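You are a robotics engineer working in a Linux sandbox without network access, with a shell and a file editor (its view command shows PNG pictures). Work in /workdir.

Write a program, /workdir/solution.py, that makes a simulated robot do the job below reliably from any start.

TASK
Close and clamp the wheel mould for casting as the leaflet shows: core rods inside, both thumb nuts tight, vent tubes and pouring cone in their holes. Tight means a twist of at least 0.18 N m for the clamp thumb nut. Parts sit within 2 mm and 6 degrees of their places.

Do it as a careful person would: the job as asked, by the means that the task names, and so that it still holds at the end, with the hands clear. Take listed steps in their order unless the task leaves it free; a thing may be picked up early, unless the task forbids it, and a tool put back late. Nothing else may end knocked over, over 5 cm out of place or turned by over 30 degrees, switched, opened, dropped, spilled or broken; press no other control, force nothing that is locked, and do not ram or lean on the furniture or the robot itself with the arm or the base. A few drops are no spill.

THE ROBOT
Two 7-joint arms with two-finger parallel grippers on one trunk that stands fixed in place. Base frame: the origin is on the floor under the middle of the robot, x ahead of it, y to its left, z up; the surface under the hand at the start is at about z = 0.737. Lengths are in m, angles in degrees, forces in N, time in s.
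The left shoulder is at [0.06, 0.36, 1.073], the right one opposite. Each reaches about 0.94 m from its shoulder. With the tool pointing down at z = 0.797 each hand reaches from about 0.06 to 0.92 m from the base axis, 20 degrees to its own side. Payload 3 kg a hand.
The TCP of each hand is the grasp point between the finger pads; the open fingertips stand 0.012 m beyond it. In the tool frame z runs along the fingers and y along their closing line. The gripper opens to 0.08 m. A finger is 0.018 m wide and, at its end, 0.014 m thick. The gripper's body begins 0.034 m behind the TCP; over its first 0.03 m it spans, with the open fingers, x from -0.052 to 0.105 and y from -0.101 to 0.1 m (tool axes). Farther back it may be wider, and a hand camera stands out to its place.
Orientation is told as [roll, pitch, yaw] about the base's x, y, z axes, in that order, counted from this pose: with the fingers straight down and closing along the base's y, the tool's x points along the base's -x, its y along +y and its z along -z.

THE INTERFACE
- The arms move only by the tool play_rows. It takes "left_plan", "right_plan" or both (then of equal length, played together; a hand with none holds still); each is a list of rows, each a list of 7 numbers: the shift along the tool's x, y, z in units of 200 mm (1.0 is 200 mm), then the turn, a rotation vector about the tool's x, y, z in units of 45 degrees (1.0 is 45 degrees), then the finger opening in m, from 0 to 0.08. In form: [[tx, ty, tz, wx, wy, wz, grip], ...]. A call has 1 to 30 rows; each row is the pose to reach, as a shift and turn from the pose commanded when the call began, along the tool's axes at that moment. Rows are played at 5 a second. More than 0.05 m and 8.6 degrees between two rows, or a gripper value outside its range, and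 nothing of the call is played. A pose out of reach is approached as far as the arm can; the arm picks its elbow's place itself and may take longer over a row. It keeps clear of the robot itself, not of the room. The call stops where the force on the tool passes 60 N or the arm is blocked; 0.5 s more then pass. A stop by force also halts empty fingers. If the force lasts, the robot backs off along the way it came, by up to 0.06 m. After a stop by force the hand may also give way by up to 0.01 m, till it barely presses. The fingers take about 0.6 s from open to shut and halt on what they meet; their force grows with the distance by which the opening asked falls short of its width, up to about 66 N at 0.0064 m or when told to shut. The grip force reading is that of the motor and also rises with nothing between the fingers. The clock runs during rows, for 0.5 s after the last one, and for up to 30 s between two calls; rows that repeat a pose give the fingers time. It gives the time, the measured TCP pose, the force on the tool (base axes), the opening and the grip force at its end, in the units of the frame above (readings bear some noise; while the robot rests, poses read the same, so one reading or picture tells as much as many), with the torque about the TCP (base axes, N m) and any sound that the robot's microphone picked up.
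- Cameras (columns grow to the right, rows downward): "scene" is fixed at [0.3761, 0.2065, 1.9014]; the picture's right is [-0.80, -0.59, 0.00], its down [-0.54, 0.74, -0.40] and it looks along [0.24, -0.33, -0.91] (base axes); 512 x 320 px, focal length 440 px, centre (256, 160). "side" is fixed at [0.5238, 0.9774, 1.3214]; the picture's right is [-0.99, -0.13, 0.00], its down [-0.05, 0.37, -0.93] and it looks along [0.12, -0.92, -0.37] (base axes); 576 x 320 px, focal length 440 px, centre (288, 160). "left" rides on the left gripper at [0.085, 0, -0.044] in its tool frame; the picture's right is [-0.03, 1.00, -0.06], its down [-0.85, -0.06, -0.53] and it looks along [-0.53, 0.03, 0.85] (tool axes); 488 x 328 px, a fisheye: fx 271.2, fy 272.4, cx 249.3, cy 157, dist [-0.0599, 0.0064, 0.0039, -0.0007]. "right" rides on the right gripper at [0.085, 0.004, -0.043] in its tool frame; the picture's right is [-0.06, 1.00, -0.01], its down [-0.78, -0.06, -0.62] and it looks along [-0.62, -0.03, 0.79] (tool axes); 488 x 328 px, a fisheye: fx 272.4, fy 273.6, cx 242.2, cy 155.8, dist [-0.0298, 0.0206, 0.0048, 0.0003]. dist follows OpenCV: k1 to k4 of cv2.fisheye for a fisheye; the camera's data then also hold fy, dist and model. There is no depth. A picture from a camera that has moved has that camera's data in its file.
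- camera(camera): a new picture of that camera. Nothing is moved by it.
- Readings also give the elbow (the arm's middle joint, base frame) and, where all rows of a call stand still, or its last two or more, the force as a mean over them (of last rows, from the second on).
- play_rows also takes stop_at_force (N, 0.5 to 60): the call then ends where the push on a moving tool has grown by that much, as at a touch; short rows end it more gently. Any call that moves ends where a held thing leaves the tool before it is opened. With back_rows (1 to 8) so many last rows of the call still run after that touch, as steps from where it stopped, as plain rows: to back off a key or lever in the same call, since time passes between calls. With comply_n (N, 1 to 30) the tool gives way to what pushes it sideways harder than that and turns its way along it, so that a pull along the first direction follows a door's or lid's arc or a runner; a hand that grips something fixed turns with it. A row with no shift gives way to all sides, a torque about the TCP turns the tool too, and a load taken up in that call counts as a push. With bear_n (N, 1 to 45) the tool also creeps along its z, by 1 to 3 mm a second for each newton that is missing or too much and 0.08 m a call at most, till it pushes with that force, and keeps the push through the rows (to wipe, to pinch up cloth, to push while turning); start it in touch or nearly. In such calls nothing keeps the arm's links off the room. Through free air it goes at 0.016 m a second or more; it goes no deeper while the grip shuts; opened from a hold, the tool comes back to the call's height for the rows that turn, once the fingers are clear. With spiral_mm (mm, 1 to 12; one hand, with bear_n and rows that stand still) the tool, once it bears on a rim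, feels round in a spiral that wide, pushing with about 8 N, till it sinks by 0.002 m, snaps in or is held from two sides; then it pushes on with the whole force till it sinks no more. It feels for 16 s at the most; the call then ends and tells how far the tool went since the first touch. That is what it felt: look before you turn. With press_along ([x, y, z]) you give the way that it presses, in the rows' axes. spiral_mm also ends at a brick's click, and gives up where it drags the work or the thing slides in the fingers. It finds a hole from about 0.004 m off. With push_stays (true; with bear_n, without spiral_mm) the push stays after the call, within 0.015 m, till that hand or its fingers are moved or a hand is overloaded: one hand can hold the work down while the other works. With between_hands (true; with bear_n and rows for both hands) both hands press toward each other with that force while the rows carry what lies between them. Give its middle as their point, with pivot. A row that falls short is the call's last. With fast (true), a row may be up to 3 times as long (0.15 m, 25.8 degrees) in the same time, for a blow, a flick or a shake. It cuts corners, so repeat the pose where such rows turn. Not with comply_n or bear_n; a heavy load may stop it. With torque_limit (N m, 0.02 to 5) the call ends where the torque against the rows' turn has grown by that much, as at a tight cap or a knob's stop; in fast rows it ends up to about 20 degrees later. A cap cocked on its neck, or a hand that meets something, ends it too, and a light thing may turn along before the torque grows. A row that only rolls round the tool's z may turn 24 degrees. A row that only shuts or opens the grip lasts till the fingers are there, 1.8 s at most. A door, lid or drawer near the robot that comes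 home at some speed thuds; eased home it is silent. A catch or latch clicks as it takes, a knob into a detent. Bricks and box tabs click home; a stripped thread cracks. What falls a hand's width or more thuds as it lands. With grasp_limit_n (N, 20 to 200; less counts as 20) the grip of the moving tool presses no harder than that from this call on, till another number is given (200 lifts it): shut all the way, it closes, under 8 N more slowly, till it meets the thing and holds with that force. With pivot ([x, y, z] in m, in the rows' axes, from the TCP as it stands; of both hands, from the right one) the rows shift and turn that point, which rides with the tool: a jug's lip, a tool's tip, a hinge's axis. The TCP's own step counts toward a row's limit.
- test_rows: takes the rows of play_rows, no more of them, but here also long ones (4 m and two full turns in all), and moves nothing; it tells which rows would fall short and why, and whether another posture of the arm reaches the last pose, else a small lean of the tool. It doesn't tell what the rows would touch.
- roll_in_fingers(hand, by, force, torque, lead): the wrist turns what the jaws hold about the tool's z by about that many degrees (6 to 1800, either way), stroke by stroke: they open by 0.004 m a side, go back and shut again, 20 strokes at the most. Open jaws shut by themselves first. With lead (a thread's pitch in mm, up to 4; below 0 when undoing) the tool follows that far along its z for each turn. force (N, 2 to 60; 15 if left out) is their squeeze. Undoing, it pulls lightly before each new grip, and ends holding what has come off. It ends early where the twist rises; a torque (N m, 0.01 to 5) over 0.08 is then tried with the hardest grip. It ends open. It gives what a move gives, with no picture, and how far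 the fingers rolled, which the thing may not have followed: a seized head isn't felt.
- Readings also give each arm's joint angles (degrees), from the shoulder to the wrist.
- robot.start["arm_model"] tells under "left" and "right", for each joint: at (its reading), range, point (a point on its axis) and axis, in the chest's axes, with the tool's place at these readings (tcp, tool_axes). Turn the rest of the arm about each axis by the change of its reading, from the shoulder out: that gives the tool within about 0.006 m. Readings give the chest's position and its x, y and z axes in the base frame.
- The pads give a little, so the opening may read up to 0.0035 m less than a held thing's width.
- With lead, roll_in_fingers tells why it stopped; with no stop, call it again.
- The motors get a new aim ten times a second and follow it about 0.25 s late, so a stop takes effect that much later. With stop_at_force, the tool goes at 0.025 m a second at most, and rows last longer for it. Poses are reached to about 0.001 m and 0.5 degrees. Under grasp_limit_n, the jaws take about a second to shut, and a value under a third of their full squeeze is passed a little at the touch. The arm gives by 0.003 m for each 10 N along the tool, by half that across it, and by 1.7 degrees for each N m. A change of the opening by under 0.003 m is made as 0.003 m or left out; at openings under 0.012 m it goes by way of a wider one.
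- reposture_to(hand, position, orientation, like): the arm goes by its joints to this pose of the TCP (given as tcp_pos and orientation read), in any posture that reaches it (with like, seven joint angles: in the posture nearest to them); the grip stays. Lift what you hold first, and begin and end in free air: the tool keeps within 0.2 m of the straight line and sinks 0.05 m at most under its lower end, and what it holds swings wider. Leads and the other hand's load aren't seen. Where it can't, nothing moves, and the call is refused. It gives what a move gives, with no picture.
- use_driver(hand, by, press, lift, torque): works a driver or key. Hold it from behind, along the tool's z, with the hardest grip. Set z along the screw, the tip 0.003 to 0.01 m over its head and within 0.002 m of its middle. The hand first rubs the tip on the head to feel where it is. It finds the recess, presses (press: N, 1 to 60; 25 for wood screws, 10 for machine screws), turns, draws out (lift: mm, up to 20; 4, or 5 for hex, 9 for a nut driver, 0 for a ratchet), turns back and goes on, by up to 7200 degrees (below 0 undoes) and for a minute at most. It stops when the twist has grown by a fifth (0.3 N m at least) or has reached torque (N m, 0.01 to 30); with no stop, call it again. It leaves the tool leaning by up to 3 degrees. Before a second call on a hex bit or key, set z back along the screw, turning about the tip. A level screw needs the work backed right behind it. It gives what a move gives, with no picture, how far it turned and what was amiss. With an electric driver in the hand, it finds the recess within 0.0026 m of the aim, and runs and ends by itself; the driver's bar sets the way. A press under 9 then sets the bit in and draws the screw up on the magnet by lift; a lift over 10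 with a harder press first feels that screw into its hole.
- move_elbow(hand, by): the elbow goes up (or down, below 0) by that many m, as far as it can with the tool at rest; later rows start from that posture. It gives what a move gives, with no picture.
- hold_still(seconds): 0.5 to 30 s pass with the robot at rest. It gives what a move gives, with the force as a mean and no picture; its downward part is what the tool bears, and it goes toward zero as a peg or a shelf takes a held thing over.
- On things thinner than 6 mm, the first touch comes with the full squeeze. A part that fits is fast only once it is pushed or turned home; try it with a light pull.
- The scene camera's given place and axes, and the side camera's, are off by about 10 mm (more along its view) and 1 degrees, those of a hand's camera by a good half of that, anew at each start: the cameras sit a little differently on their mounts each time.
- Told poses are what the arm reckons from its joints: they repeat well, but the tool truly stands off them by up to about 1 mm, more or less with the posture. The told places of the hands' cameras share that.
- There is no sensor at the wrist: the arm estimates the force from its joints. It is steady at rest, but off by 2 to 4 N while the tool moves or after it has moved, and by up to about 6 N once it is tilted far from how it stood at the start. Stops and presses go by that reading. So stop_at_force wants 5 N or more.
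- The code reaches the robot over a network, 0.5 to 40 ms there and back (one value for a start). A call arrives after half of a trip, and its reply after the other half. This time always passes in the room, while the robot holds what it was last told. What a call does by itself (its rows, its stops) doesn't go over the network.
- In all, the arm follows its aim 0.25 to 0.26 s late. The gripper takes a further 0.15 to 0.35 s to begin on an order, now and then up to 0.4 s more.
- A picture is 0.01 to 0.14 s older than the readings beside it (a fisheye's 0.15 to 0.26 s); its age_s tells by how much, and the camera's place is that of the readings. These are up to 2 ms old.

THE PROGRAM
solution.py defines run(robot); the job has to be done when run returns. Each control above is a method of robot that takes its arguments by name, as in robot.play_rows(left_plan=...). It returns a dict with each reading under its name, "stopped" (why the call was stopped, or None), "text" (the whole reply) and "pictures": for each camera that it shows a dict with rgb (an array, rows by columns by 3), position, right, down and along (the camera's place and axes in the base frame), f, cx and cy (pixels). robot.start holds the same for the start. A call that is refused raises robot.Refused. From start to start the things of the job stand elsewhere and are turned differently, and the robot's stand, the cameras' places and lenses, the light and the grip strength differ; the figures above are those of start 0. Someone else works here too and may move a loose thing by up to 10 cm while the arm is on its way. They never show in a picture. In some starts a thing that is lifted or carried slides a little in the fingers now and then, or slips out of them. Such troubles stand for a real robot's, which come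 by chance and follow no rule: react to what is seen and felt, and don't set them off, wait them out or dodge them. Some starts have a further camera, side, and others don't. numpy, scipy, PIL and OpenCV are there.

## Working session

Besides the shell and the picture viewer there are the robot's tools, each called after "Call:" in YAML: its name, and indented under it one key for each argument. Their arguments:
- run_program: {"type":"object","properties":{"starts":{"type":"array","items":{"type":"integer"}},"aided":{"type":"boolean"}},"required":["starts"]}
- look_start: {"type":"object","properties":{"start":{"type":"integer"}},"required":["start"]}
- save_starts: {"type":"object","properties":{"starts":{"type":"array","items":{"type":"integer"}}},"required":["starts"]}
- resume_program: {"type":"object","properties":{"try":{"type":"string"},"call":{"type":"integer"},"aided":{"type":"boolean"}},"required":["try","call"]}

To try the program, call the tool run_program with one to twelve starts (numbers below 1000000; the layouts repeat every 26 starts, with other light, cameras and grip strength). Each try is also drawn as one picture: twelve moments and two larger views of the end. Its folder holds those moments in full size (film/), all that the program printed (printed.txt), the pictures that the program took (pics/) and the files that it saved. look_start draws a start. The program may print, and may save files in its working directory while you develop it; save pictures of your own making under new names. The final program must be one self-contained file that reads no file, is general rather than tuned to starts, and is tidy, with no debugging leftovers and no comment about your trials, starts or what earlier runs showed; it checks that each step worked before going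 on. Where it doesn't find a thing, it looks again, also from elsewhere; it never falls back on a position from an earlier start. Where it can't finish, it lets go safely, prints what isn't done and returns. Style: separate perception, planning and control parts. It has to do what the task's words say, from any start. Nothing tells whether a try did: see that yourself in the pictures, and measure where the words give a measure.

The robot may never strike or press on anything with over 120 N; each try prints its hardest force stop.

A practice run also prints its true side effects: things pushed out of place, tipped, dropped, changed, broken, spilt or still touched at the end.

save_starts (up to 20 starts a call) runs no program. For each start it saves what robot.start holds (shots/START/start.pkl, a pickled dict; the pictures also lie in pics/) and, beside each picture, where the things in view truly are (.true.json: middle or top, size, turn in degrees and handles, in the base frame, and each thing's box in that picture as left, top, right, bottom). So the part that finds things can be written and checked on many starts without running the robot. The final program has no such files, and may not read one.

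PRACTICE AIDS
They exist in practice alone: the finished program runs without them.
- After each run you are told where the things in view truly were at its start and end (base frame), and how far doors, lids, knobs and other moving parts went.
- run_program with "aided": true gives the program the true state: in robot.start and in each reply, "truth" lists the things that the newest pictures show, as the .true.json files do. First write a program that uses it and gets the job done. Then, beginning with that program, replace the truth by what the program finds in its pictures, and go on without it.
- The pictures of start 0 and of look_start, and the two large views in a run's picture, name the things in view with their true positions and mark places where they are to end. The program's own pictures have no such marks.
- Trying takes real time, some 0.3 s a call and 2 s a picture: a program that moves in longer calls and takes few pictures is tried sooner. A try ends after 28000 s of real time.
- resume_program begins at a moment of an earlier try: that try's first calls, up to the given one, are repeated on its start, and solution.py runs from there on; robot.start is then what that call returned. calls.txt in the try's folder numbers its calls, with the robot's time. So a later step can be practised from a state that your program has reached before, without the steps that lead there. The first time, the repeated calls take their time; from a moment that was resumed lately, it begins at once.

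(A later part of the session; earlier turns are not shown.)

```bash
cd /workdir && cat src/50_arm.py src/55_hand.py
```

```text
# ======================================================================================================
# Control: moving an arm, and what a hand does with a part
# ======================================================================================================

class Arm:
    """One arm with its gripper and camera. Rows count from the aim, the pose that was last commanded."""

    ROW_SHIFT, ROW_TURN, ROWS_A_CALL = 0.035, 7.5, 30

    def __init__(self, robot, side, readings):
        self.robot, self.side, self.readings = robot, side, readings
        self.reach = Reach(robot.start, side)
        self.offset = np.zeros(3)
        self.aim, self.opening = self.pose, 0.08
        self.told_mounts = [inverse(self.pose) @ told_pose(robot.start["pictures"][side])]
        self.mount = Mount(self.told_mounts[0])

    def reading(self, name):
        return np.array(self.readings[f"{self.side}_{name}"], float)

    @property
    def pose(self):
        axes = Rotation.from_euler("xyz", self.reading("orientation"), degrees=True).as_matrix() @ FINGERS_DOWN
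        return frame(axes, self.reading("tcp_pos") + self.offset)

    @property
    def gap(self):
        return float(self.reading("finger_gap"))

    def call(self, control, **arguments):
        reply = getattr(self.robot, control)(**arguments)
        self.readings.update({name: value for name, value in reply.items() if name.startswith(("left_", "right_"))})
        return reply

    def play(self, poses, **options):
        """Play poses as the rows of one call. Tells whether they were played to the end."""
        steps = [inverse(self.aim) @ pose for pose in poses]
        rows = [[*(step[:3, 3] / 0.2), *(rotation_vector(step[:3, :3]) / 45), self.opening] for step in steps]
        reply = self.call("play_rows", **{f"{self.side}_plan": np.array(rows).tolist()}, **options)
        astray = apart(self.pose, poses[-1]) > 0.008
        done = not (reply["stopped"] or astray or "out of reach" in reply["text"])
        self.aim = poses[-1] if done and "bear_n" not in options else self.pose
        return done

    def path(self, stations, stride):
        """Poses from the aim through the stations, turning the way that the wrist can follow."""
        poses, here = [], self.aim
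        for there in stations:
            first, last = self.reach.angles(here), self.reach.angles(there)
            way = there[:3, 3] - here[:3, 3]
            turn = np.linalg.norm((last - first)[:2]) + abs(last[2] - first[2])
            count = int(max(np.linalg.norm(way) / stride, turn / self.ROW_TURN)) + 1
            for share in np.linspace(0, 1, count + 1)[1:]:
                poses.append(frame(Reach.axes(first + share * (last - first)), here[:3, 3] + share * way))
            here = there
        return poses

    def move(self, *stations, stride=ROW_SHIFT, rest=0, **options):
        """Go through the stations. Tells whether the arm got there without being stopped."""
        poses = self.path(stations, stride) + [stations[-1]] * rest
        return all(self.play(poses[first:first + self.ROWS_A_CALL], **options)
                   for first in range(0, len(poses), self.ROWS_A_CALL))

    def travel(self, goal, level):
        """Go up to a level, across, and down to a goal."""
        level = max(level, min(goal[2, 3], self.aim[2, 3]))
        stations = [at_height(pose, max(level, pose[2, 3])) for pose in (self.aim, goal)]
        if not self.move(*stations, goal, rest=4):
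            raise Setback(f"the {self.side} arm was stopped on its way")

    def settle(self, goal, point, off, askew):
        """Trim the aim till the tool is less than `off` and `askew` from a goal, judged at a point of its load.

        The motors pass over very small steps, so each trim goes by way of a little detour upward. As each
        landing scatters, later trims are smaller.
        """
        for attempt in range(7):
            mend = goal @ inverse(self.pose)
            turn, shift = rotation_vector(mend[:3, :3]), (transform(mend, point) - point) * [1, 1, attempt == 0]
            turning = np.linalg.norm(turn * [0.4, 0.4, 1]) > askew
            if np.linalg.norm(shift * [1, 1, 0.15]) < off * (1 + 0.15 * attempt) and not turning:
                break
            gain = 1.0 if np.linalg.norm(shift) > 1.2 * MM else 0.7 / (1 + 0.3 * attempt)
            aim = shifted(turned(self.aim, gain * turn * turning, point), gain * shift)
            detour = shifted(turned(aim, 3 * UP * turning, point), 6 * MM * UP)
            self.play([detour, detour, shifted(aim, 3 * MM * UP), aim, aim])

    def advance(self, shift, force=7.0, stride=1.3 * MM):
        """Go straight on by a shift, or till something is touched. Tells how much of the way is left."""
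        goal, way = shifted(self.aim, shift), unit(shift)
        if self.move(goal, stride=stride, stop_at_force=force):
            return 0.0
        left = (goal - self.aim)[:3, 3] @ way
        self.aim = shifted(goal, -left * way)
        return left

    def rise(self, height, stride=0.01):
        """Go straight up into free air, where the measured pose shows where the aim is."""
        self.move(shifted(self.aim, height * UP), stride=stride, rest=2)
        miss = inverse(self.aim) @ self.pose
        if np.linalg.norm(miss[:3, 3]) > 1.5 * MM or np.linalg.norm(rotation_vector(miss[:3, :3])) > 0.9:
            self.aim = self.pose

    def raise_elbow(self):
        """Undo the elbow's sideways drift, by which the forearm would rub on the upper arm when they fold."""
        for _ in range(3):
            if abs(self.reading("joint angles")[2]) > 25:
                self.call("move_elbow", hand=self.side, by=0.15)

    def set_opening(self, opening, **options):
        self.opening = float(np.clip(opening, 0, 0.08))
        self.play([self.aim] * 3, **options)

    def look(self):
        """A picture of the hand's camera. The tool's and the camera's readings are averaged, as both are noisy."""
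        picture = self.robot.camera(camera=self.side)["pictures"][self.side]
        camera = shifted(told_pose(picture), self.offset)
        self.told_mounts.append(inverse(self.pose) @ camera)
        tool = camera @ inverse(np.mean(self.told_mounts, axis=0))
        return View(picture, self.mount, shifted(tool, (self.pose[:3, 3] - tool[:3, 3]) / 2), self.gap)


class Search:
    """Where a hole may lie against where it was seen. A camera judges less well along x, the way it looks."""

    def __init__(self):
        self.places = grid(np.eye(4), 3 * MM, 3 * MM, 0.1 * MM)
        self.chance = (1 + ((self.places / [0.9 * MM, 0.55 * MM, 1]) ** 2).sum(2)) ** -3

    def best(self):
        return self.places.reshape(-1, 3)[cv2.GaussianBlur(self.chance, (0, 0), 2.2).argmax()]

    def missed(self, place):
        distance = np.linalg.norm((self.places - place)[..., :2], axis=2)
        self.chance *= 1 - 0.75 * np.exp(-(distance / (0.38 * MM)) ** 4)


def least_rise(idle, loaded):
    """How far the latest torque readings surely lie over the idle ones, given their noise."""
    return max(np.mean(loaded[-count:]) - np.mean(idle) - 0.1 * np.sqrt(1 / count + 1 / len(idle))
               for count in range(1, min(len(loaded), 12) + 1))


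class Hand(Arm):
    """An arm that knows the scene and handles its parts. The load is told in the tool's frame."""

    THREAD_LEAD = 1.0 * MM / 360
    PECKS = 24
    CALIBRATION = ((30, 0, 160, 0, 0), (40, 0, 95, 0, 0), (60, 0, 105, 0, 25), (0, 0, 100, 0, -20),
                   (0, -20, 95, -30, 0), (0, 30, 95, 90, 0), (-20, 10, 95, 155, 0))

    def __init__(self, robot, side, readings, scene):
        super().__init__(robot, side, readings)
        self.scene, self.load, self.grip = scene, None, None

    def call(self, control, **arguments):
        reply = super().call(control, **arguments)
        if self.load and not self.opening and ("left the tool" in reply["text"] or not self.holds()):
            load, self.load = self.load, None
            raise Setback(f"the {load.shape.name} slipped out of the fingers")
        return reply

    def holds(self):
        return -4 * MM < self.gap - self.grip.width < 1.5 * MM and self.gap > 1.5 * MM

    def level(self, *tools):
        """The height at which the hand and its load pass over everything."""
        points = np.vstack([HAND_CORNERS, 0.014 * UP] + ([self.load.skin()] if self.load else []))
        return self.scene.top() + 0.012 - min((points @ tool[2, :3]).min() for tool in tools)

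    def over(self, tool):
        return self.reach.nearest(at_height(tool, max(tool[2, 3], self.level(tool))))

    def go(self, tool):
        self.travel(tool, self.level(self.aim, tool))

    def view_from(self, tool):
        self.go(self.over(tool))
        return self.look()

    def park(self):
        """Wait in line with the mat's end, as near to the robot as the arm folds easily."""
        mat = self.scene.mat.pose
        place = transform(mat, (0, 0.38 * self.reach.outward, 0.24))
        place += mat[:3, 0] * (0.45 - place[0]) / mat[0, 0]
        if np.linalg.norm(place - self.aim[:3, 3]) > 0.04:
            self.raise_elbow()
            self.go(tool_pose(place, 0))

    def calibrate(self, bed, size_doubt):
        """Look at the bed from many sides, to learn how the camera sits."""
        views, inward, self.mount.pose = [], -self.reach.outward, self.told_mounts[0]
        for ahead, aside, height, yaw, lean in self.CALIBRATION:
            place = bed.origin + np.array([ahead, aside * inward, height]) * MM
            views.append(self.view_from(tool_pose(place, yaw * inward, lean)))
            calibrate(bed, views, 30, (8, 6, 4, 3, 2, 2), size_doubt)
        share = calibrate(bed, views, 0, (2, 2, 2), size_doubt)
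        note(self.side, 'calibrated', round(share, 2), bed.origin / MM, bed.size / MM, err(bed))
        if share < 0.5:
            raise Setback(f"the {self.side} camera does not show the bed clearly")

    def measure_mould(self, tool):
        """Find the mould anew, as it slides easily, from over the pose in which the hand will work on it."""
        scene, views = self.scene, []
        for height, span in ((0.03, 14), (0.0, 0)):
            views.append(self.view_from(shifted(self.over(tool), height * UP)))
            share = fit(scene.mould, views, scene.things(), spread(5, 0.4, 0.02, 4), span, (8, 5, 3, 2, 2))
        if share < 0.4:
            raise Setback("the mould is not where it was")
        for part in scene.mould:
            if not part.shape.round:
                fit([part], views, scene.things(), spread(0.3, 0.1, 0.02, 0.3), 0, (2, 2))
        note('  mould', round(share, 2), *[(p.shape.name[:4], err(p)) for p in scene.mould if not p.shape.round])
        return views

    def locate(self, part, grip):
        """Look at a loose part from two places, side by side over it."""
        tool, start = self.over(part.pose @ grip.hold), part.pose
        views = [self.view_from(shifted(tool, aside * tool[:3, 1])) for aside in (0.045, -0.045)]
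        share = fit([part], views, self.scene.things(), doubt_of(part, 3), 8)
        note('  located', round(share, 2), err(part), (part.origin - start[:3, 3]) / MM)
        if share < 0.4 or apart(part.pose, start) > 0.012:
            raise Setback(f"the {part.shape.name} is not where it was")
        return views

    def close_on(self, part, force):
        self.set_opening(0, grasp_limit_n=force)
        if not self.holds():
            raise Mishap(f"the fingers missed the {part.shape.name}")

    def reach_in(self, tool, way_out, beyond=0.0):
        """Go straight in to a pose. Going `beyond` it sets the fingertips on what a part lies on."""
        length = (self.aim - tool)[:3, 3] @ way_out
        left = self.advance(-(length + beyond) * way_out, stride=(2 if beyond else 4) * MM)
        note('  reached', round(left / MM, 1), self.reading('contact_force'))
        if left > (beyond + 2.5 * MM if beyond else MM):
            raise Mishap(f"the {self.side} hand touched something on its way in")
        self.move(self.aim)

    def grasp(self, part, grip):
        """Close the fingers on a part, looking at it again and again on the way there."""
        views, things, self.grip = self.locate(part, grip), self.scene.things(), grip
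        way_out = part.pose[:3, :3] @ grip.way_out
        clear = (((part.skin() - (part.pose @ grip.hold)[:3, 3]) @ way_out).max() + 0.022) * way_out
        self.set_opening(grip.opening)
        self.go(shifted(part.pose @ grip.hold, clear))
        views.append(self.look())
        fit([part], views, things, doubt_of(part, 1), 0, (3, 2, 2))
        note('  hover', round(support([part], views[-1:], things), 2), err(part))
        if support([part], views[-1:], things) < 0.3:
            raise Setback(f"the {part.shape.name} is not where it was")
        tool = part.pose @ grip.hold
        self.settle(shifted(tool, clear), tool[:3, 3] + clear, 0.4 * MM, 0.4)
        self.reach_in(tool, way_out, 4 * MM * is_side_grip(grip))
        fit([part], views + [self.look()], things, doubt_of(part, 1), 0, (2, 2))
        self.close_on(part, 20 if part.shape in RUBBER else 40)
        note('  gripped', err(part), round(self.gap / MM, 1), round(grip.width / MM, 1), self.reading('gripper_force'), self.reading('contact_force'))
        self.load = part.at(inverse(self.pose) @ part.pose)
        if part.shape in RUBBER:
            self.load.squash = min(self.gap / grip.width, 1.0)

    def take(self, move):
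        """Grip a loose part and lift it."""
        move.part.pose = move.start
        self.grasp(move.part, move.grip)
        self.scene.loose.remove(move.part)
        self.rise(0.02, 4 * MM)

    def present(self):
        """Hold the load upright from the side, midway between the arms. Tells the part and the hand's body."""
        place, inward = (0.56, 0, self.scene.floor), -90 * self.reach.outward
        self.go(self.over(tool_pose(place, inward)))
        self.go(self.over(upright(place, inward) @ inverse(self.load.pose)))
        body = Shape("hand", HAND_BODY + finger_blocks(self.gap))
        return self.load.at(self.pose @ self.load.pose), Part(body, self.pose, MM)

    def take_over(self, giver, grip):
        """Take from above what the other hand holds from the side, with the fingers crosswise to its own."""
        part, body = giver.present()
        part.pose = part.pose @ upright((0, 0, 0), 90 * giver.reach.outward)
        part.held = True
        self.scene.fixtures.append(body)
        try:
            self.grasp(part, grip)
        except Setback:
            self.let_go()
            self.park()
            raise
        finally:
            self.scene.fixtures.remove(body)
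        giver.let_go(-0.08 * giver.aim[:3, 2])
        giver.park()

    def slide(self, move):
        """Slide a part along with the shut fingers. Where they come down on it, they bear on it."""
        shift = (move.goal - move.start)[:3, 3]
        self.locate(move.part, move.grip)
        self.grip = move.grip
        self.set_opening(0)
        self.go(shifted(move.part.pose @ move.grip.hold, 0.025 * UP))
        if self.advance(-0.025 * UP):
            self.move(shifted(self.aim, -2.5 * MM * UP), rest=2)
        note('  slide', shift / MM, self.reading('contact_force'))
        self.advance(shift + 4 * MM * unit(shift), 20.0, 3 * MM)
        note('  slid', self.reading('contact_force'), err(move.part.at(move.goal)))
        self.let_go(-4 * MM * unit(shift))

    def check_load(self):
        """See how the load lies in the fingers. Tells the view."""
        load, view, things = self.load, self.look(), self.scene.things()
        part = fit_held(load.at(view.tool @ load.pose), view, things)
        note('  in hand', round(support([part], [view], things), 2), (inverse(load.pose) @ inverse(view.tool) @ part.pose)[:3, 3] / MM, rotation_vector((inverse(load.pose) @ inverse(view.tool) @ part.pose)[:3, :3]), err(part), round(self.gap / MM, 1), 'mould', round(support(self.scene.mould, [view], things + [part]), 2))
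        load.pose = inverse(view.tool) @ part.pose
        return view

    def press(self, seat):
        """Lower the load toward its seat till it goes no farther. Tells how far over the seat it stands."""
        height = np.inf
        for force in (7.0, 10.0, 10.0, 10.0):
            self.advance(((seat @ inverse(self.load.pose) - self.aim)[2, 3] - 0.01) * UP, force)
            before, height = height, (self.pose @ self.load.pose - seat)[2, 3]
            note('    down', (self.pose @ self.load.pose - seat)[:3, 3] / MM, self.reading('contact_force'))
            if before - height < 0.7 * MM or height < 0.7 * MM or self.load.shape is NUT:
                break
        return height

    def insert(self, seat, depth):
        """Put the load into a seat that it enters `depth` higher, by lifting it and trying beside each miss."""
        scene, search, load = self.scene, Search(), self.load
        clear = (depth + (4 if load.shape.round else 3) * MM) * UP
        self.go(shifted(seat @ inverse(load.pose), clear + 0.012 * UP))
        for _ in range(self.PECKS):
            view = self.check_load()
            if evidence(scene.mould, [view], [*scene.things(), load.at(view.tool @ load.pose)]) < -25:
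                raise Setback("the mould is not where it was")
            tool = seat @ inverse(load.pose)
            axes = rotation(self.reach.angles(tool)[2] * UP)
            above = shifted(tool, clear + axes @ search.best())
            self.move(shifted(above, 5 * MM * UP), above, stride=4 * MM, rest=1)
            self.settle(above, seat[:3, 3] + clear, 0.2 * MM, 0.6 if load.shape.round else 0.15)
            note('   peck', _, search.best()[:2] / MM, ((self.pose @ self.load.pose - seat)[:3, 3] @ axes)[:2] / MM, 'depth', round(depth / MM, 1))
            start = self.pose
            if self.press(seat) < (4.5 if load.shape.round else 2.2) * MM:
                return
            for pose in (start, self.pose):
                search.missed((pose @ load.pose - seat)[:3, 3] @ axes)
            self.move(at_height(self.aim, max(above[2, 3], self.aim[2, 3] + 3 * MM)), stride=4 * MM, rest=3)
        raise Setback(f"the {load.shape.name} would not go in")

    def let_go(self, back=None):
        """Open the fingers, draw back if that is asked, and lift the hand. Tells where the load was left."""
        load, self.load = self.load, None
        part = load and Part(load.shape, self.pose @ load.pose, load.size)
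        if self.grip:
            self.set_opening(self.grip.opening)
        if back is not None:
            self.move(shifted(self.aim, back), stride=0.01)
        self.rise(max(self.level(self.aim) - self.aim[2, 3], 0.005))
        self.opening, self.grip = 0.08, None
        return part

    def set_down(self, spot):
        """Put the load down on the mat, in the pose of a spot."""
        spot = shifted(spot, (self.scene.floor - self.load.at(spot).skin()[:, 2].min()) * UP)
        self.go(shifted(spot @ inverse(self.load.pose), 0.015 * UP))
        if not is_side_grip(self.grip):
            self.check_load()
        self.move(shifted(spot @ inverse(self.load.pose), 0.008 * UP), rest=1)
        self.press(spot)
        self.scene.loose.append(self.let_go())

    def roll(self, by, lead=0.0, **options):
        """Turn the tool clockwise about its own axis, sinking by `lead` for each degree."""
        turns = np.linspace(0, by, int(abs(by) / 22) + 2)[1:]
        return self.play([self.aim @ upright(lead * turn * UP, turn) for turn in turns], **options)

    def screw(self, nut, turn):
        """Turn a free-running nut that lies between the fingers, stroke by stroke. The fingers end open."""
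        while turn > 10:
            if self.opening:
                self.roll(self.reach.wrist_turn(self.aim) - 90)
                self.close_on(nut, 30)
            stroke = np.clip(self.reach.wrist_turn(self.aim) + 90, 0, turn)
            free = self.roll(stroke, self.THREAD_LEAD, torque_limit=0.4)
            note('    stroke', round(stroke), free, self.reading('wrist_torque')[2], self.reading('contact_force'), true_of(nut)['foot_top_z'])
            self.set_opening(self.grip.opening)
            turn = turn - stroke if free else 0

    def straddle(self, part, grip):
        """Bring the open fingers round a part of the mould."""
        self.grip = grip
        self.set_opening(grip.opening)
        self.go(shifted(part.pose @ grip.hold, 0.025 * UP))
        self.reach_in(part.pose @ grip.hold, UP)

    def tighten(self, nut, twist):
        """Turn a nut in short strokes till it surely resists with a twist, and then a little more.

        Weak fingers ride over the corners of a tight nut, so each third of the stroke is judged by itself,
        and late strokes take the nut at other angles.
        """
        idle, thirds, signs = [], ([], [], []), 0
        for stroke in range(36):
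            idle.append(self.reading("wrist_torque")[2])
            self.close_on(nut, 200)
            for count, loaded in enumerate(thirds, 1):
                self.roll(20, self.THREAD_LEAD / 2)
                loaded.append(self.reading("wrist_torque")[2])
                firm = loaded[-1] - np.mean(idle) > 2.5 * twist
                if firm:
                    break
            note('    tight', np.array(idle[-2:]), np.array([t[-1] for t in thirds[:count]]), signs, self.reading('gripper_force'), true_of(nut)['yaw'], true_of(nut)['foot_top_z'], true_of(self.scene.bed)['yaw'], self.reading('contact_force'))
            self.set_opening(self.grip.opening)
            idle.append(self.reading("wrist_torque")[2])
            signs += sum((firm, any(least_rise(idle, loaded) > twist for loaded in thirds[:count])))
            if signs >= 3:
                return
            self.roll(-20 * count - 0.75 * (stroke > 15))
        raise Setback("a thumb nut does not get tight")
```

```bash
cd /workdir && cat dev/ex14.py; echo ------; head -c 1500 dev/res.py; echo; echo ------; cat tools/mkres.py; echo -----; cat dev/wrap.py; ls runs | tail -30; head -30 runs/036_start7008/calls.txt; ls runs/036_start7008
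```

```text
def run(robot):
    job = resumed(robot, 4)
    keep = list(job.tasks)[:8]
    job.tasks = {k: job.tasks[k] for k in keep}
    job.work(); job.withdraw(); print([job.tasks[t] for t in job.pending()])
------


def resumed(robot, n, clamped=False):
    job = Job(robot); sc = job.scene
    for s, m in {'left': [[0.03367456728004595, -0.7705800211094193, -0.6364530262207178, 0.08929500585829016], [0.9978195155090648, 0.06209088042348458, -0.022381622762743098, 0.00053641534307064], [0.056764760087213, -0.6343115588062732, 0.7709906668546631, -0.04350495698526684], [0.0, 0.0, 0.0, 1.0]], 'right': [[0.03008655081366108, -0.8021582505414174, -0.5963530334864315, 0.09027537435394431], [0.9995290803882907, 0.027746703805097847, 0.01310488023940579, 0.011670156743822598], [0.006034643177023066, -0.5964664797926912, 0.8026153011034868, -0.048570859861638706], [0.0, 0.0, 0.0, 1.0]]}.items(): job.hands[s].mount.pose = np.array(m)
    h = job.hands['right']; h.offset = np.array([0.00035704899260347034, -0.0001844475939117851, -0.0002217792085483783]); h.aim = shifted(h.aim, h.offset)
    bed = Part(BED, np.array([[0.051857509619907455, -0.9986542147934735, 0.0007469747332906929, 0.6770689869998252], [0.998654451024139, 0.0518577127063663, 0.00025511279785190086, 0.011113008547684], [-0.0002935058719404597, 0.0007327401278345528, 0.9999996884730555, 0.7424391983998554], [0.0, 0.0, 0.0, 1.0]]), 0.0009675385437488762); sc.mould = [bed]
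    sc.mat = Mat(upright(bed.origin, bearing(bed.pose[:3, 1] * np.sign(bed.pose[0, 1]))) @ upright((45 * bed.size, 0, 0)), 152 * bed.size, 346 * bed.size)
    job.done.add((job.find_work,))
    for step in (CLOSING + VENTING)[:n]:
        p = Part(step.shape, sc.s
------
"""mkres.py RUN -> dev/res.py with that run's calibration"""
exec(open('/workdir/tools/lib.py').read())
run=sys.argv[1]; d=glob.glob('/workdir/runs/%03d_start%s'%(int(run.split('_')[0]),run.split('_')[1]))[0]
if os.path.exists(d+'/calib.pkl'): mounts,off,pose,size,second=pickle.load(open(d+'/calib.pkl','rb'))
else: load(run); mounts,off,pose,size,second=pickle.load(open(f'/workdir/cache/{run}.pkl','rb'))
open('/workdir/dev/res.py','w').write(f'''

def resumed(robot, n, clamped=False):
    job = Job(robot); sc = job.scene
    for s, m in { {s:m.tolist() for s,m in mounts.items()} }.items(): job.hands[s].mount.pose = np.array(m)
    h = job.hands[{second!r}]; h.offset = np.array({off.tolist()}); h.aim = shifted(h.aim, h.offset)
    bed = Part(BED, np.array({pose.tolist()}), {float(size)}); sc.mould = [bed]
    sc.mat = Mat(upright(bed.origin, bearing(bed.pose[:3, 1] * np.sign(bed.pose[0, 1]))) @ upright((45 * bed.size, 0, 0)), 152 * bed.size, 346 * bed.size)
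    job.done.add((job.find_work,))
    for step in (CLOSING + VENTING)[:n]:
        p = Part(step.shape, sc.seat(step), bed.size)
        if step.shape is NUT: p.pose = shifted(p.pose, -5.5 * bed.size * UP); job.done.add((job.run_down, step))
        sc.mould.append(p); job.placed[step] = p; job.done.add((job.fit_part, step))
    if clamped: job.done.add((job.clamp,))
    return job
''')
-----


import pickle as _pk, time as _tm, traceback as _tb
np.set_printoptions(precision=2, suppress=True, linewidth=250)
_NOTES = open('notes.txt', 'w')
class Tap:
    """Development only: records every call."""
    def __init__(s, robot):
        if len(robot.start['pictures']) < 3:
            for c in ('left', 'right', 'scene'):
                r = robot.camera(camera=c); robot.start['pictures'].update(r['pictures'])
            robot.start['truth'] = r.get('truth'); robot.start.update({k: v for k, v in robot.hold_still(seconds=0.5).items() if k.startswith(('left_', 'right_', 'chest', 'clock'))})
        s.r = robot; s.start = robot.start; s.Refused = robot.Refused; s.log = [('start', {}, robot.start)]; s.truth = robot.start.get('truth'); s.truths = [s.truth]
    def __getattr__(s, n):
        def f(**kw):
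            r = getattr(s.r, n)(**kw); s.log.append((n, kw, r))
            assert r.get('clock', 0) - s.start['clock'] < 2100, 'dev time limit'
            if r.get('truth'):
                s.truth = r['truth']
                if n == 'camera': s.truths.append(s.truth)
            odd = [l for l in r['text'].split('\n') if not l.startswith(('left_', 'right_', 'chest', 'clock', 'taken', 'stops so far', 'hardest', 'left joints', 'right joints'))]
            if odd and ('as much as was asked' not in odd[0] or len(odd) > 1): print(f'   [{len(s.log) - 1}] ! {n}', ' | '.join(odd).replace('the commanded pose is now the measured one', '').replace('(the readings are from after the stop)', '')[:330], file=_NOTES, flush=True)
            return r
        return f
_SH = {'clamp bed': BED, 'pink mould half': PINK_HALF, 'blue mould half': BLUE_HALF, 'pressure plate': PLATE, 'clamp thumb nut': NUT, 'pouring cone': CONE, 'brass core rod': ROD, 'vent tube': TUBE}
def true_of(part):
    c = [t for t in TAP.truth or [] if _SH.get(t['name']) is part.shape]
    return min(c, key=lambda t: np.linalg.norm(t['centre'] - part.middle), default=dict(centre=part.middle, yaw=0, tilt=0, foot_top_z=[0, 0], none=1))
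def err(part):
    t = true_of(part)
    if 'none' in t: return '@%.1f,%.1f,%.1f' % tuple(part.origin / MM)
    d = (part.middle - t['centre']) / MM
    return 'e%.1f,%.1f,%.1f' % (d[0], d[1], (part.skin()[:, 2].min() - t['foot_top_z'][0]) / MM) + ('' if part.shape.round else ',y%.1f' % wrapped(bearing(part.pose[:3, 0]) - t['yaw'], 180)) + (f",t{t['tilt']}/{tilt_of(part.pose):.0f}" if t['tilt'] else '')
def note(*a):
    print(f"[{len(TAP.log) - 1} t={[r['clock'] for _, _, r in TAP.log if 'clock' in r][-1]:.0f}]", *[' '.join(map(str, x)) if isinstance(x, tuple) else round(x, 3) if isinstance(x, float) else x for x in a], file=_NOTES, flush=True)
_run = run
def run(robot):
    global TAP
    TAP = Tap(robot); t = _tm.process_time()
    try:
        _run(TAP)
    except Exception:
        print(_tb.format_exc()); raise
    finally:
        if type(robot).__name__ != 'Replay':
            for n, k, r in TAP.log:
                if n == 'camera': r['pictures'][k['camera']]['rgb'] = None
            _pk.dump(TAP.log, open('log.pkl', 'wb'))
        print('cpu', round(_tm.process_time() - t))
_fw = Job.find_work
def _find_work(job):
    _fw(job); s = max(job.hands, key=lambda s: np.abs(job.hands[s].offset).sum())
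    _pk.dump(({k: h.mount.pose for k, h in job.hands.items()}, job.hands[s].offset, job.scene.bed.pose, job.scene.bed.size, s), open('calib.pkl', 'wb'))
Job.find_work = _find_work
032_start423
032_start424
032_start425
032_start428
032_start431
034_start504
034_start505
034_start507
034_start508
034_start510
034_start511
034_start512
034_start513
034_start514
034_start515
034_start517
034_start518
035_start7001
035_start7002
035_start7003
035_start7004
035_start7005
035_start7006
035_start7007
035_start7008
035_start7009
035_start7010
035_start7011
035_start7012
036_start7008
1 0.0 s camera
2 0.1 s camera
3 0.1 s camera
4 3.1 s play_rows
5 6.2 s play_rows
6 6.3 s camera
7 16.2 s play_rows
8 16.2 s camera
9 18.6 s play_rows
10 18.6 s camera
11 21.2 s play_rows
12 21.3 s camera
13 24.5 s play_rows
14 24.5 s camera
15 27.8 s play_rows
16 27.8 s camera
17 33.1 s play_rows
18 33.1 s camera
19 36.8 s play_rows
20 36.9 s camera
21 38.4 s move_elbow
22 44.3 s play_rows
23 48.8 s play_rows
24 48.8 s camera
25 51.3 s play_rows
26 51.3 s camera
27 53.9 s play_rows
28 54.0 s camera
29 57.2 s play_rows
30 57.2 s camera
calls.txt
film
film.png
log.pkl
notes.txt
pics
printed.txt
solution.py
```

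```bash
cd /workdir && cat src/10_shapes.py src/35_scene.py
```

```text
"""Close and clamp the wheel mould as its leaflet shows.

The order is: pink half, core rods, blue half, pressure plate, thumb nuts, vent tubes, pouring cone.
The file has five parts: shapes, perception, planning, control and the job.
Lengths are in metres and angles in degrees, except in the parts' shapes, which are in millimetres.
"""
import functools
import itertools
from collections import Counter, namedtuple

import cv2
import numpy as np
from numpy.linalg import inv as inverse
from scipy import ndimage
from scipy.spatial import KDTree
from scipy.spatial.transform import Rotation

# ======================================================================================================
# Shapes: frames, and what the parts look like
# ======================================================================================================

MM = 0.001
UP = np.array([0.0, 0.0, 1.0])
FINGERS_DOWN = np.diag([-1.0, 1.0, -1.0])


class Setback(Exception):
    """A step did not work out, but may be tried again."""


class Mishap(Setback):
    """A grip came to nothing."""


def unit(vector):
    return np.asarray(vector, float) / np.maximum(np.linalg.norm(vector, axis=-1, keepdims=True), 1e-12)


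def rotation(vector):
    return Rotation.from_rotvec(vector, degrees=True).as_matrix()


def rotation_vector(matrix):
    return Rotation.from_matrix(matrix).as_rotvec(degrees=True)


def frame(axes, origin):
    pose = np.eye(4)
    pose[:3, :3], pose[:3, 3] = axes, origin
    return pose


def upright(origin, yaw=0.0):
    return frame(rotation(yaw * UP), origin)


def transform(pose, points):
    return np.asarray(points) @ pose[:3, :3].T + pose[:3, 3]


def shifted(pose, shift):
    return frame(pose[:3, :3], pose[:3, 3] + shift)


def at_height(pose, z):
    return shifted(pose, (z - pose[2, 3]) * UP)


def apart(pose, other):
    return np.linalg.norm(pose[:3, 3] - other[:3, 3])


def turned(pose, vector, pivot):
    turn = rotation(vector)
    return frame(turn @ pose[:3, :3], pivot + turn @ (pose[:3, 3] - pivot))


def bearing(vector):
    return np.degrees(np.arctan2(vector[1], vector[0]))


def heading(yaw):
    return np.array([np.cos(np.radians(yaw)), np.sin(np.radians(yaw)), 0.0])


def wrapped(angle, period=360.0):
    return (angle + period / 2) % period - period / 2


def swing(start, end):
    """The smallest turn that takes one direction into another."""
    axis = np.cross(start, end)
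    return unit(axis) * np.degrees(np.arctan2(np.linalg.norm(axis), np.dot(start, end)))


def tilt_of(pose):
    return np.linalg.norm(swing(UP, pose[:3, 2]))


# How the colour changes from outside an outline to inside it. A crease may go either way.
CREASE = np.zeros(3)
DARK, PALE, GREY = unit([-1, -1, -1]), unit([1, 0, 0]), unit([1, -0.4, -0.3])
PINK, BLUE, RED = unit([1, -1, 0]), unit([-0.3, -0.7, 1]), unit([0.5, -1, 0])
BLACK, BRASS, WOOD = unit([0, -1, -1]), unit([0.3, 0, -1]), unit([1, 0, -1])


def edge_table(point, tangent, inward, tint):
    """Edge samples, one a row: place, direction, way into the surface, colour change."""
    return np.hstack(np.broadcast_arrays(point, tangent, inward, tint))


def straight_edge(start, end, inward, tint, step):
    count = max(2, int(np.linalg.norm(end - start) / step))
    share = np.linspace(0, 1, count + 2)[1:-1, None]
    return edge_table(start + share * (end - start), unit(end - start), inward, tint)


def spokes(radius, step):
    angle = np.linspace(0, 2 * np.pi, max(12, int(2 * np.pi * radius / step)), endpoint=False)
    return np.column_stack([np.cos(angle), np.sin(angle), np.zeros_like(angle)])


def slab_passage(start, run, low, high):
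    """Where rays enter and leave the space between two planes."""
    run = np.where(np.abs(run) < 1e-9, 1e-9, run)
    first, second = (low - start) / run, (high - start) / run
    return np.minimum(first, second), np.maximum(first, second)


class Block:
    """A box. Of a shiny one only the top's outline counts, as its sides mirror the mat."""

    def __init__(self, low, high, tint=None, shiny=False):
        self.low, self.high = np.array(low, float), np.array(high, float)
        self.tint, self.shiny = tint, shiny

    def edges(self, eye, step):
        if self.tint is None:
            return
        middle, half = (self.low + self.high) / 2, (self.high - self.low) / 2
        normals = [sign * np.eye(3)[axis] for axis in (2, 1, 0) for sign in (1, -1)]
        faces = [(normal, normal @ (eye - middle - normal * half) > 0) for normal in normals]
        for (first, first_seen), (second, second_seen) in itertools.combinations(faces, 2):
            if first @ second or not (first_seen or second_seen) or (self.shiny and first[2] < 1):
                continue
            centre, run = middle + (first + second) * half, (1 - np.abs(first + second)) * half
            tint = CREASE if first_seen and second_seen and not self.shiny else self.tint
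            yield straight_edge(centre - run, centre + run, -second if first_seen else -first, tint, step)

    def blocks(self, eye, points, grow):
        enter, leave = slab_passage(eye, points - eye, self.low - grow, self.high + grow)
        return np.minimum(leave.min(1), 1) > np.maximum(enter.max(1), 0)

    def distance(self, points):
        beyond = np.maximum(self.low - points, points - self.high)
        return np.linalg.norm(np.maximum(beyond, 0), axis=1) + np.minimum(beyond.max(1), 0)

    def skin(self, step):
        ticks = [np.linspace(low, high, int((high - low) / step) + 2) for low, high in zip(self.low, self.high)]
        points = np.stack(np.meshgrid(*ticks), -1).reshape(-1, 3)
        return points[self.distance(points) > -1e-6]


class Post:
    """A cylinder along z."""

    def __init__(self, x, y, bottom, top, radius, tint=None):
        self.foot, self.head = np.array([x, y, bottom], float), np.array([x, y, top], float)
        self.radius, self.tint = radius, tint

    def edges(self, eye, step):
        if self.tint is None:
            return
        away = (eye - self.foot)[:2]
        if np.linalg.norm(away) > self.radius:
            for sign in (1, -1):
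                out = heading(bearing(away) + sign * np.degrees(np.arccos(self.radius / np.linalg.norm(away))))
                yield straight_edge(self.foot + self.radius * out, self.head + self.radius * out, -out,
                                    self.tint, step)
        out = spokes(self.radius, step)
        for centre, normal in ((self.head, UP), (self.foot, -UP)):
            rim = centre + self.radius * out
            wall_seen = ((eye - rim) * out).sum(1) > 0
            if normal @ (eye - centre) > 0:
                yield edge_table(rim, np.cross(UP, out), -out, np.where(wall_seen[:, None], CREASE, self.tint))
            else:
                yield edge_table(rim, np.cross(UP, out), -normal, self.tint)[wall_seen]

    def blocks(self, eye, points, grow):
        run, away = points - eye, (eye - self.foot)[:2]
        enter, leave = slab_passage(eye[2], run[:, 2], self.foot[2] - grow, self.head[2] + grow)
        square, mixed = (run[:, :2] ** 2).sum(1) + 1e-9, run[:, :2] @ away
        root = np.sqrt(np.maximum(mixed ** 2 - square * (away @ away - (self.radius + grow) ** 2), 0))
        enter, leave = np.maximum(enter, (-mixed - root) / square), np.minimum(leave, (root - mixed) / square)
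        return np.minimum(leave, 1) > np.maximum(enter, 0)

    def skin(self, step):
        levels = np.linspace(self.foot, self.head, int((self.head - self.foot)[2] / step) + 2)
        return np.vstack([(levels[:, None] + self.radius * spokes(self.radius, step)).reshape(-1, 3), self.head])


class Hole:
    """The rim of a round hole in a level face."""

    def __init__(self, x, y, z, radius):
        self.centre, self.radius = np.array([x, y, z], float), radius

    def edges(self, eye, step):
        if eye[2] > self.centre[2]:
            out = spokes(self.radius, 0.7 * step)
            yield edge_table(self.centre + self.radius * out, np.cross(UP, out), -out, DARK)


class Funnel:
    """The two slanted outlines of a cone that widens upward from its apex."""

    def __init__(self, apex, slope, bottom, top):
        self.apex, self.slope, self.rises = apex * UP, slope, np.array([bottom, top]) - apex

    def edges(self, eye, step):
        away = eye - self.apex
        cosine = self.slope * away[2] / (np.linalg.norm(away[:2]) + 1e-9)
        for sign in BOTH if abs(cosine) < 1 else ():
            out = heading(bearing(away) + sign * np.degrees(np.arccos(cosine)))
            yield straight_edge(*(self.apex + rise * (UP + self.slope * out) for rise in self.rises), -out, PALE, step)


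class Wall:
    """The outer (facing 1) or inner (facing -1) wall of the bed's dark fence."""

    def __init__(self, half_length, half_width, bottom, top, facing):
        self.half, self.bottom, self.top, self.facing = np.array([half_length, half_width, 0]), bottom, top, facing

    def edges(self, eye, step):
        for side in map(heading, (0, 90, 180, 270)):
            centre, run, normal = side * self.half, np.cross(UP, side) * self.half, side * self.facing
            z, inward = (self.bottom, UP) if normal @ (eye - centre) > 0 else (self.top, -normal)
            yield straight_edge(centre - run + z * UP, centre + run + z * UP, inward, DARK, step)


def slab(half_length, half_width, height, tint, shiny=False):
    return Block((-half_length, -half_width, 0), (half_length, half_width, height), tint, shiny)


class Shape:
    """A kind of part at full size, with its origin in the middle of its foot and x along its length."""

    def __init__(self, name, solids, marks=()):
        self.name, self.solids, self.marks = name, list(solids), list(marks)
        self.round = isinstance(self.solids[0], Post)
        self.skin = np.vstack([solid.skin(4.0) for solid in self.solids])
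        self.half_length, self.half_width, self.height = self.skin.max(0)
        self.slender = bool(self.half_length < 5)

    def edges(self, eye, step):
        return np.vstack([table for item in self.solids + self.marks for table in item.edges(eye, step)])


BOTH = (1, -1)
BED_FLOOR, FENCE_TOP, STUD_TOP, RACK_FLOOR = 10.5, 15.3, 61.0, 2.0
HALF_HEIGHT, HUB_HEIGHT, CORE_FLOOR, VENT_FLOOR, PLATE_HEIGHT, STEM_RADIUS = 18.0, 12.4, 2.8, 8.3, 8.0, 3.95
STUD, CORE, VENT = np.array([66.0, 0, 0]), np.array([24.0, 0, 0]), np.array([27.0, 11.0, 0])

BED = Shape("clamp bed",
            [slab(84, 41.2, BED_FLOOR, PALE, shiny=True)]
            + [Block((x - 3.2, -34, 0), (x + 3.2, 34, FENCE_TOP)) for x in (53.7, -53.7)]
            + [Block((-57, y - 3.2, 0), (57, y + 3.2, FENCE_TOP)) for y in (30.7, -30.7)]
            + [Post(*(sign * STUD[:2]), BED_FLOOR, STUD_TOP, 2.95) for sign in BOTH],
            [Wall(56.95, 33.95, BED_FLOOR, FENCE_TOP, 1), Wall(50.5, 27.5, BED_FLOOR, FENCE_TOP, -1)])
PINK_HALF = Shape("pink mould half",
                  [slab(50, 27, HALF_HEIGHT, PINK)],
                  [Hole(*(sign * CORE[:2]), z, radius) for sign in BOTH
                   for z, radius in ((HALF_HEIGHT, 15.75), (HUB_HEIGHT, 3.25))])
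BLUE_HALF = Shape("blue mould half",
                  [slab(50, 27, HALF_HEIGHT, BLUE)],
                  [Hole(0, 0, HALF_HEIGHT, 4.25)] + [Hole(*(sign * VENT[:2]), HALF_HEIGHT, 2.75) for sign in BOTH])
PLATE = Shape("pressure plate",
              [slab(78, 24, PLATE_HEIGHT, PALE, shiny=True)],
              [Hole(0, 0, PLATE_HEIGHT, 5.25)]
              + [Hole(*(sign * place[:2]), PLATE_HEIGHT, radius) for sign in BOTH
                 for place, radius in ((VENT, 3.65), (STUD, 3.2))])
NUT = Shape("thumb nut", [Post(0, 0, 0, 14, 12.9, BLACK)], [Hole(0, 0, 14, 3.1)])
ROD = Shape("core rod", [Post(0, 0, 0, 30, 2.92, BRASS)])
TUBE = Shape("vent tube", [Post(0, 0, 0, 55, 2.42, RED)], [Hole(0, 0, 55, 1.5)])
CONE = Shape("pouring cone",
             [Post(0, 0, 36, 46, 17, PALE), Post(0, 0, 0, 20, STEM_RADIUS, GREY)]
             + [Post(0, 0, z, 36, 4 + (z - 19) * 13 / 17) for z in (20, 23, 26, 29, 32, 34)],
             [Hole(0, 0, 46, 15.5), Funnel(13.8, 13 / 17, 20, 36)])
RACK = Shape("wooden rack", [slab(87, 15, 12, WOOD)])
STAND = Shape("wooden stand", [slab(20, 20, 16, WOOD)], [Hole(0, 0, 16, 4.6)])
RUBBER, INSERTS, FIXTURES = (PINK_HALF, BLUE_HALF), (ROD, TUBE, CONE), (RACK, STAND)


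# What a hand has to keep clear of: points on things, the level under them, and the least room to leave.
Surroundings = namedtuple("Surroundings", "points floor leeway")


class Scene:
    """What is known of the work place. The mould is the bed with all that has been put on it."""

    def __init__(self, mat):
        self.mat = mat
        self.mould, self.loose, self.fixtures = [], [], []
        self.mishaps = 0

    @property
    def bed(self):
        return self.mould[0]

    @property
    def floor(self):
        return self.mat.pose[2, 3]

    def fitted(self, shape):
        return [part for part in self.mould if part.shape is shape]

    def seat(self, step):
        host = self.fitted(step.host)[0]
        return host.pose @ upright(np.multiply(step.seat, host.size))

    def things(self, *but):
        return [thing for thing in self.mould + self.loose + self.fixtures if thing not in but]

    def top(self):
        return max((thing.skin()[:, 2].max() for thing in self.things()), default=self.floor + 0.12)

    def update(self, views, wanted):
        """Find the mat, the mould, the fixtures and the wanted loose parts anew. Tells the shapes that are missing."""
        self.mat = find_mat(views, self.mat.pose) or self.mat
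        if not find_mould(self.mould, views, self.mat):
            return [BED]
        wanted = Counter([*wanted, *FIXTURES])
        found = Finder(views, self.mat, self.bed.size, self.mould).find_all(wanted)
        self.fixtures = [part for part in found if part.shape in FIXTURES]
        self.loose = [part for part in found if part.shape not in FIXTURES]
        note('survey', len(found), wanted.total(), *[(p.shape.name[-4:], err(p)) for p in self.loose])
        return list(wanted - Counter(part.shape for part in found))

    def around(self, *parts):
        """All but some parts, and the leaflet, which stands along the mat's far edge and leans back.

        Each grip that came to nothing asks for more room next time.
        """
        foot = self.mat.pose @ frame(rotation([0, -60, 0]), (self.mat.half_depth + 0.012, 0, 0))
        leaflet = grid(foot @ upright((0.15, 0, 0)), 0.15, 0.24, 0.0099).reshape(-1, 3)
        floor = min([self.floor] + [part.skin()[:, 2].min() for part in parts])
        return Surroundings(np.vstack([thing.skin() for thing in self.things(*parts)] + [leaflet]), floor,
                            (0.5 + 0.7 * self.mishaps) * MM)
```

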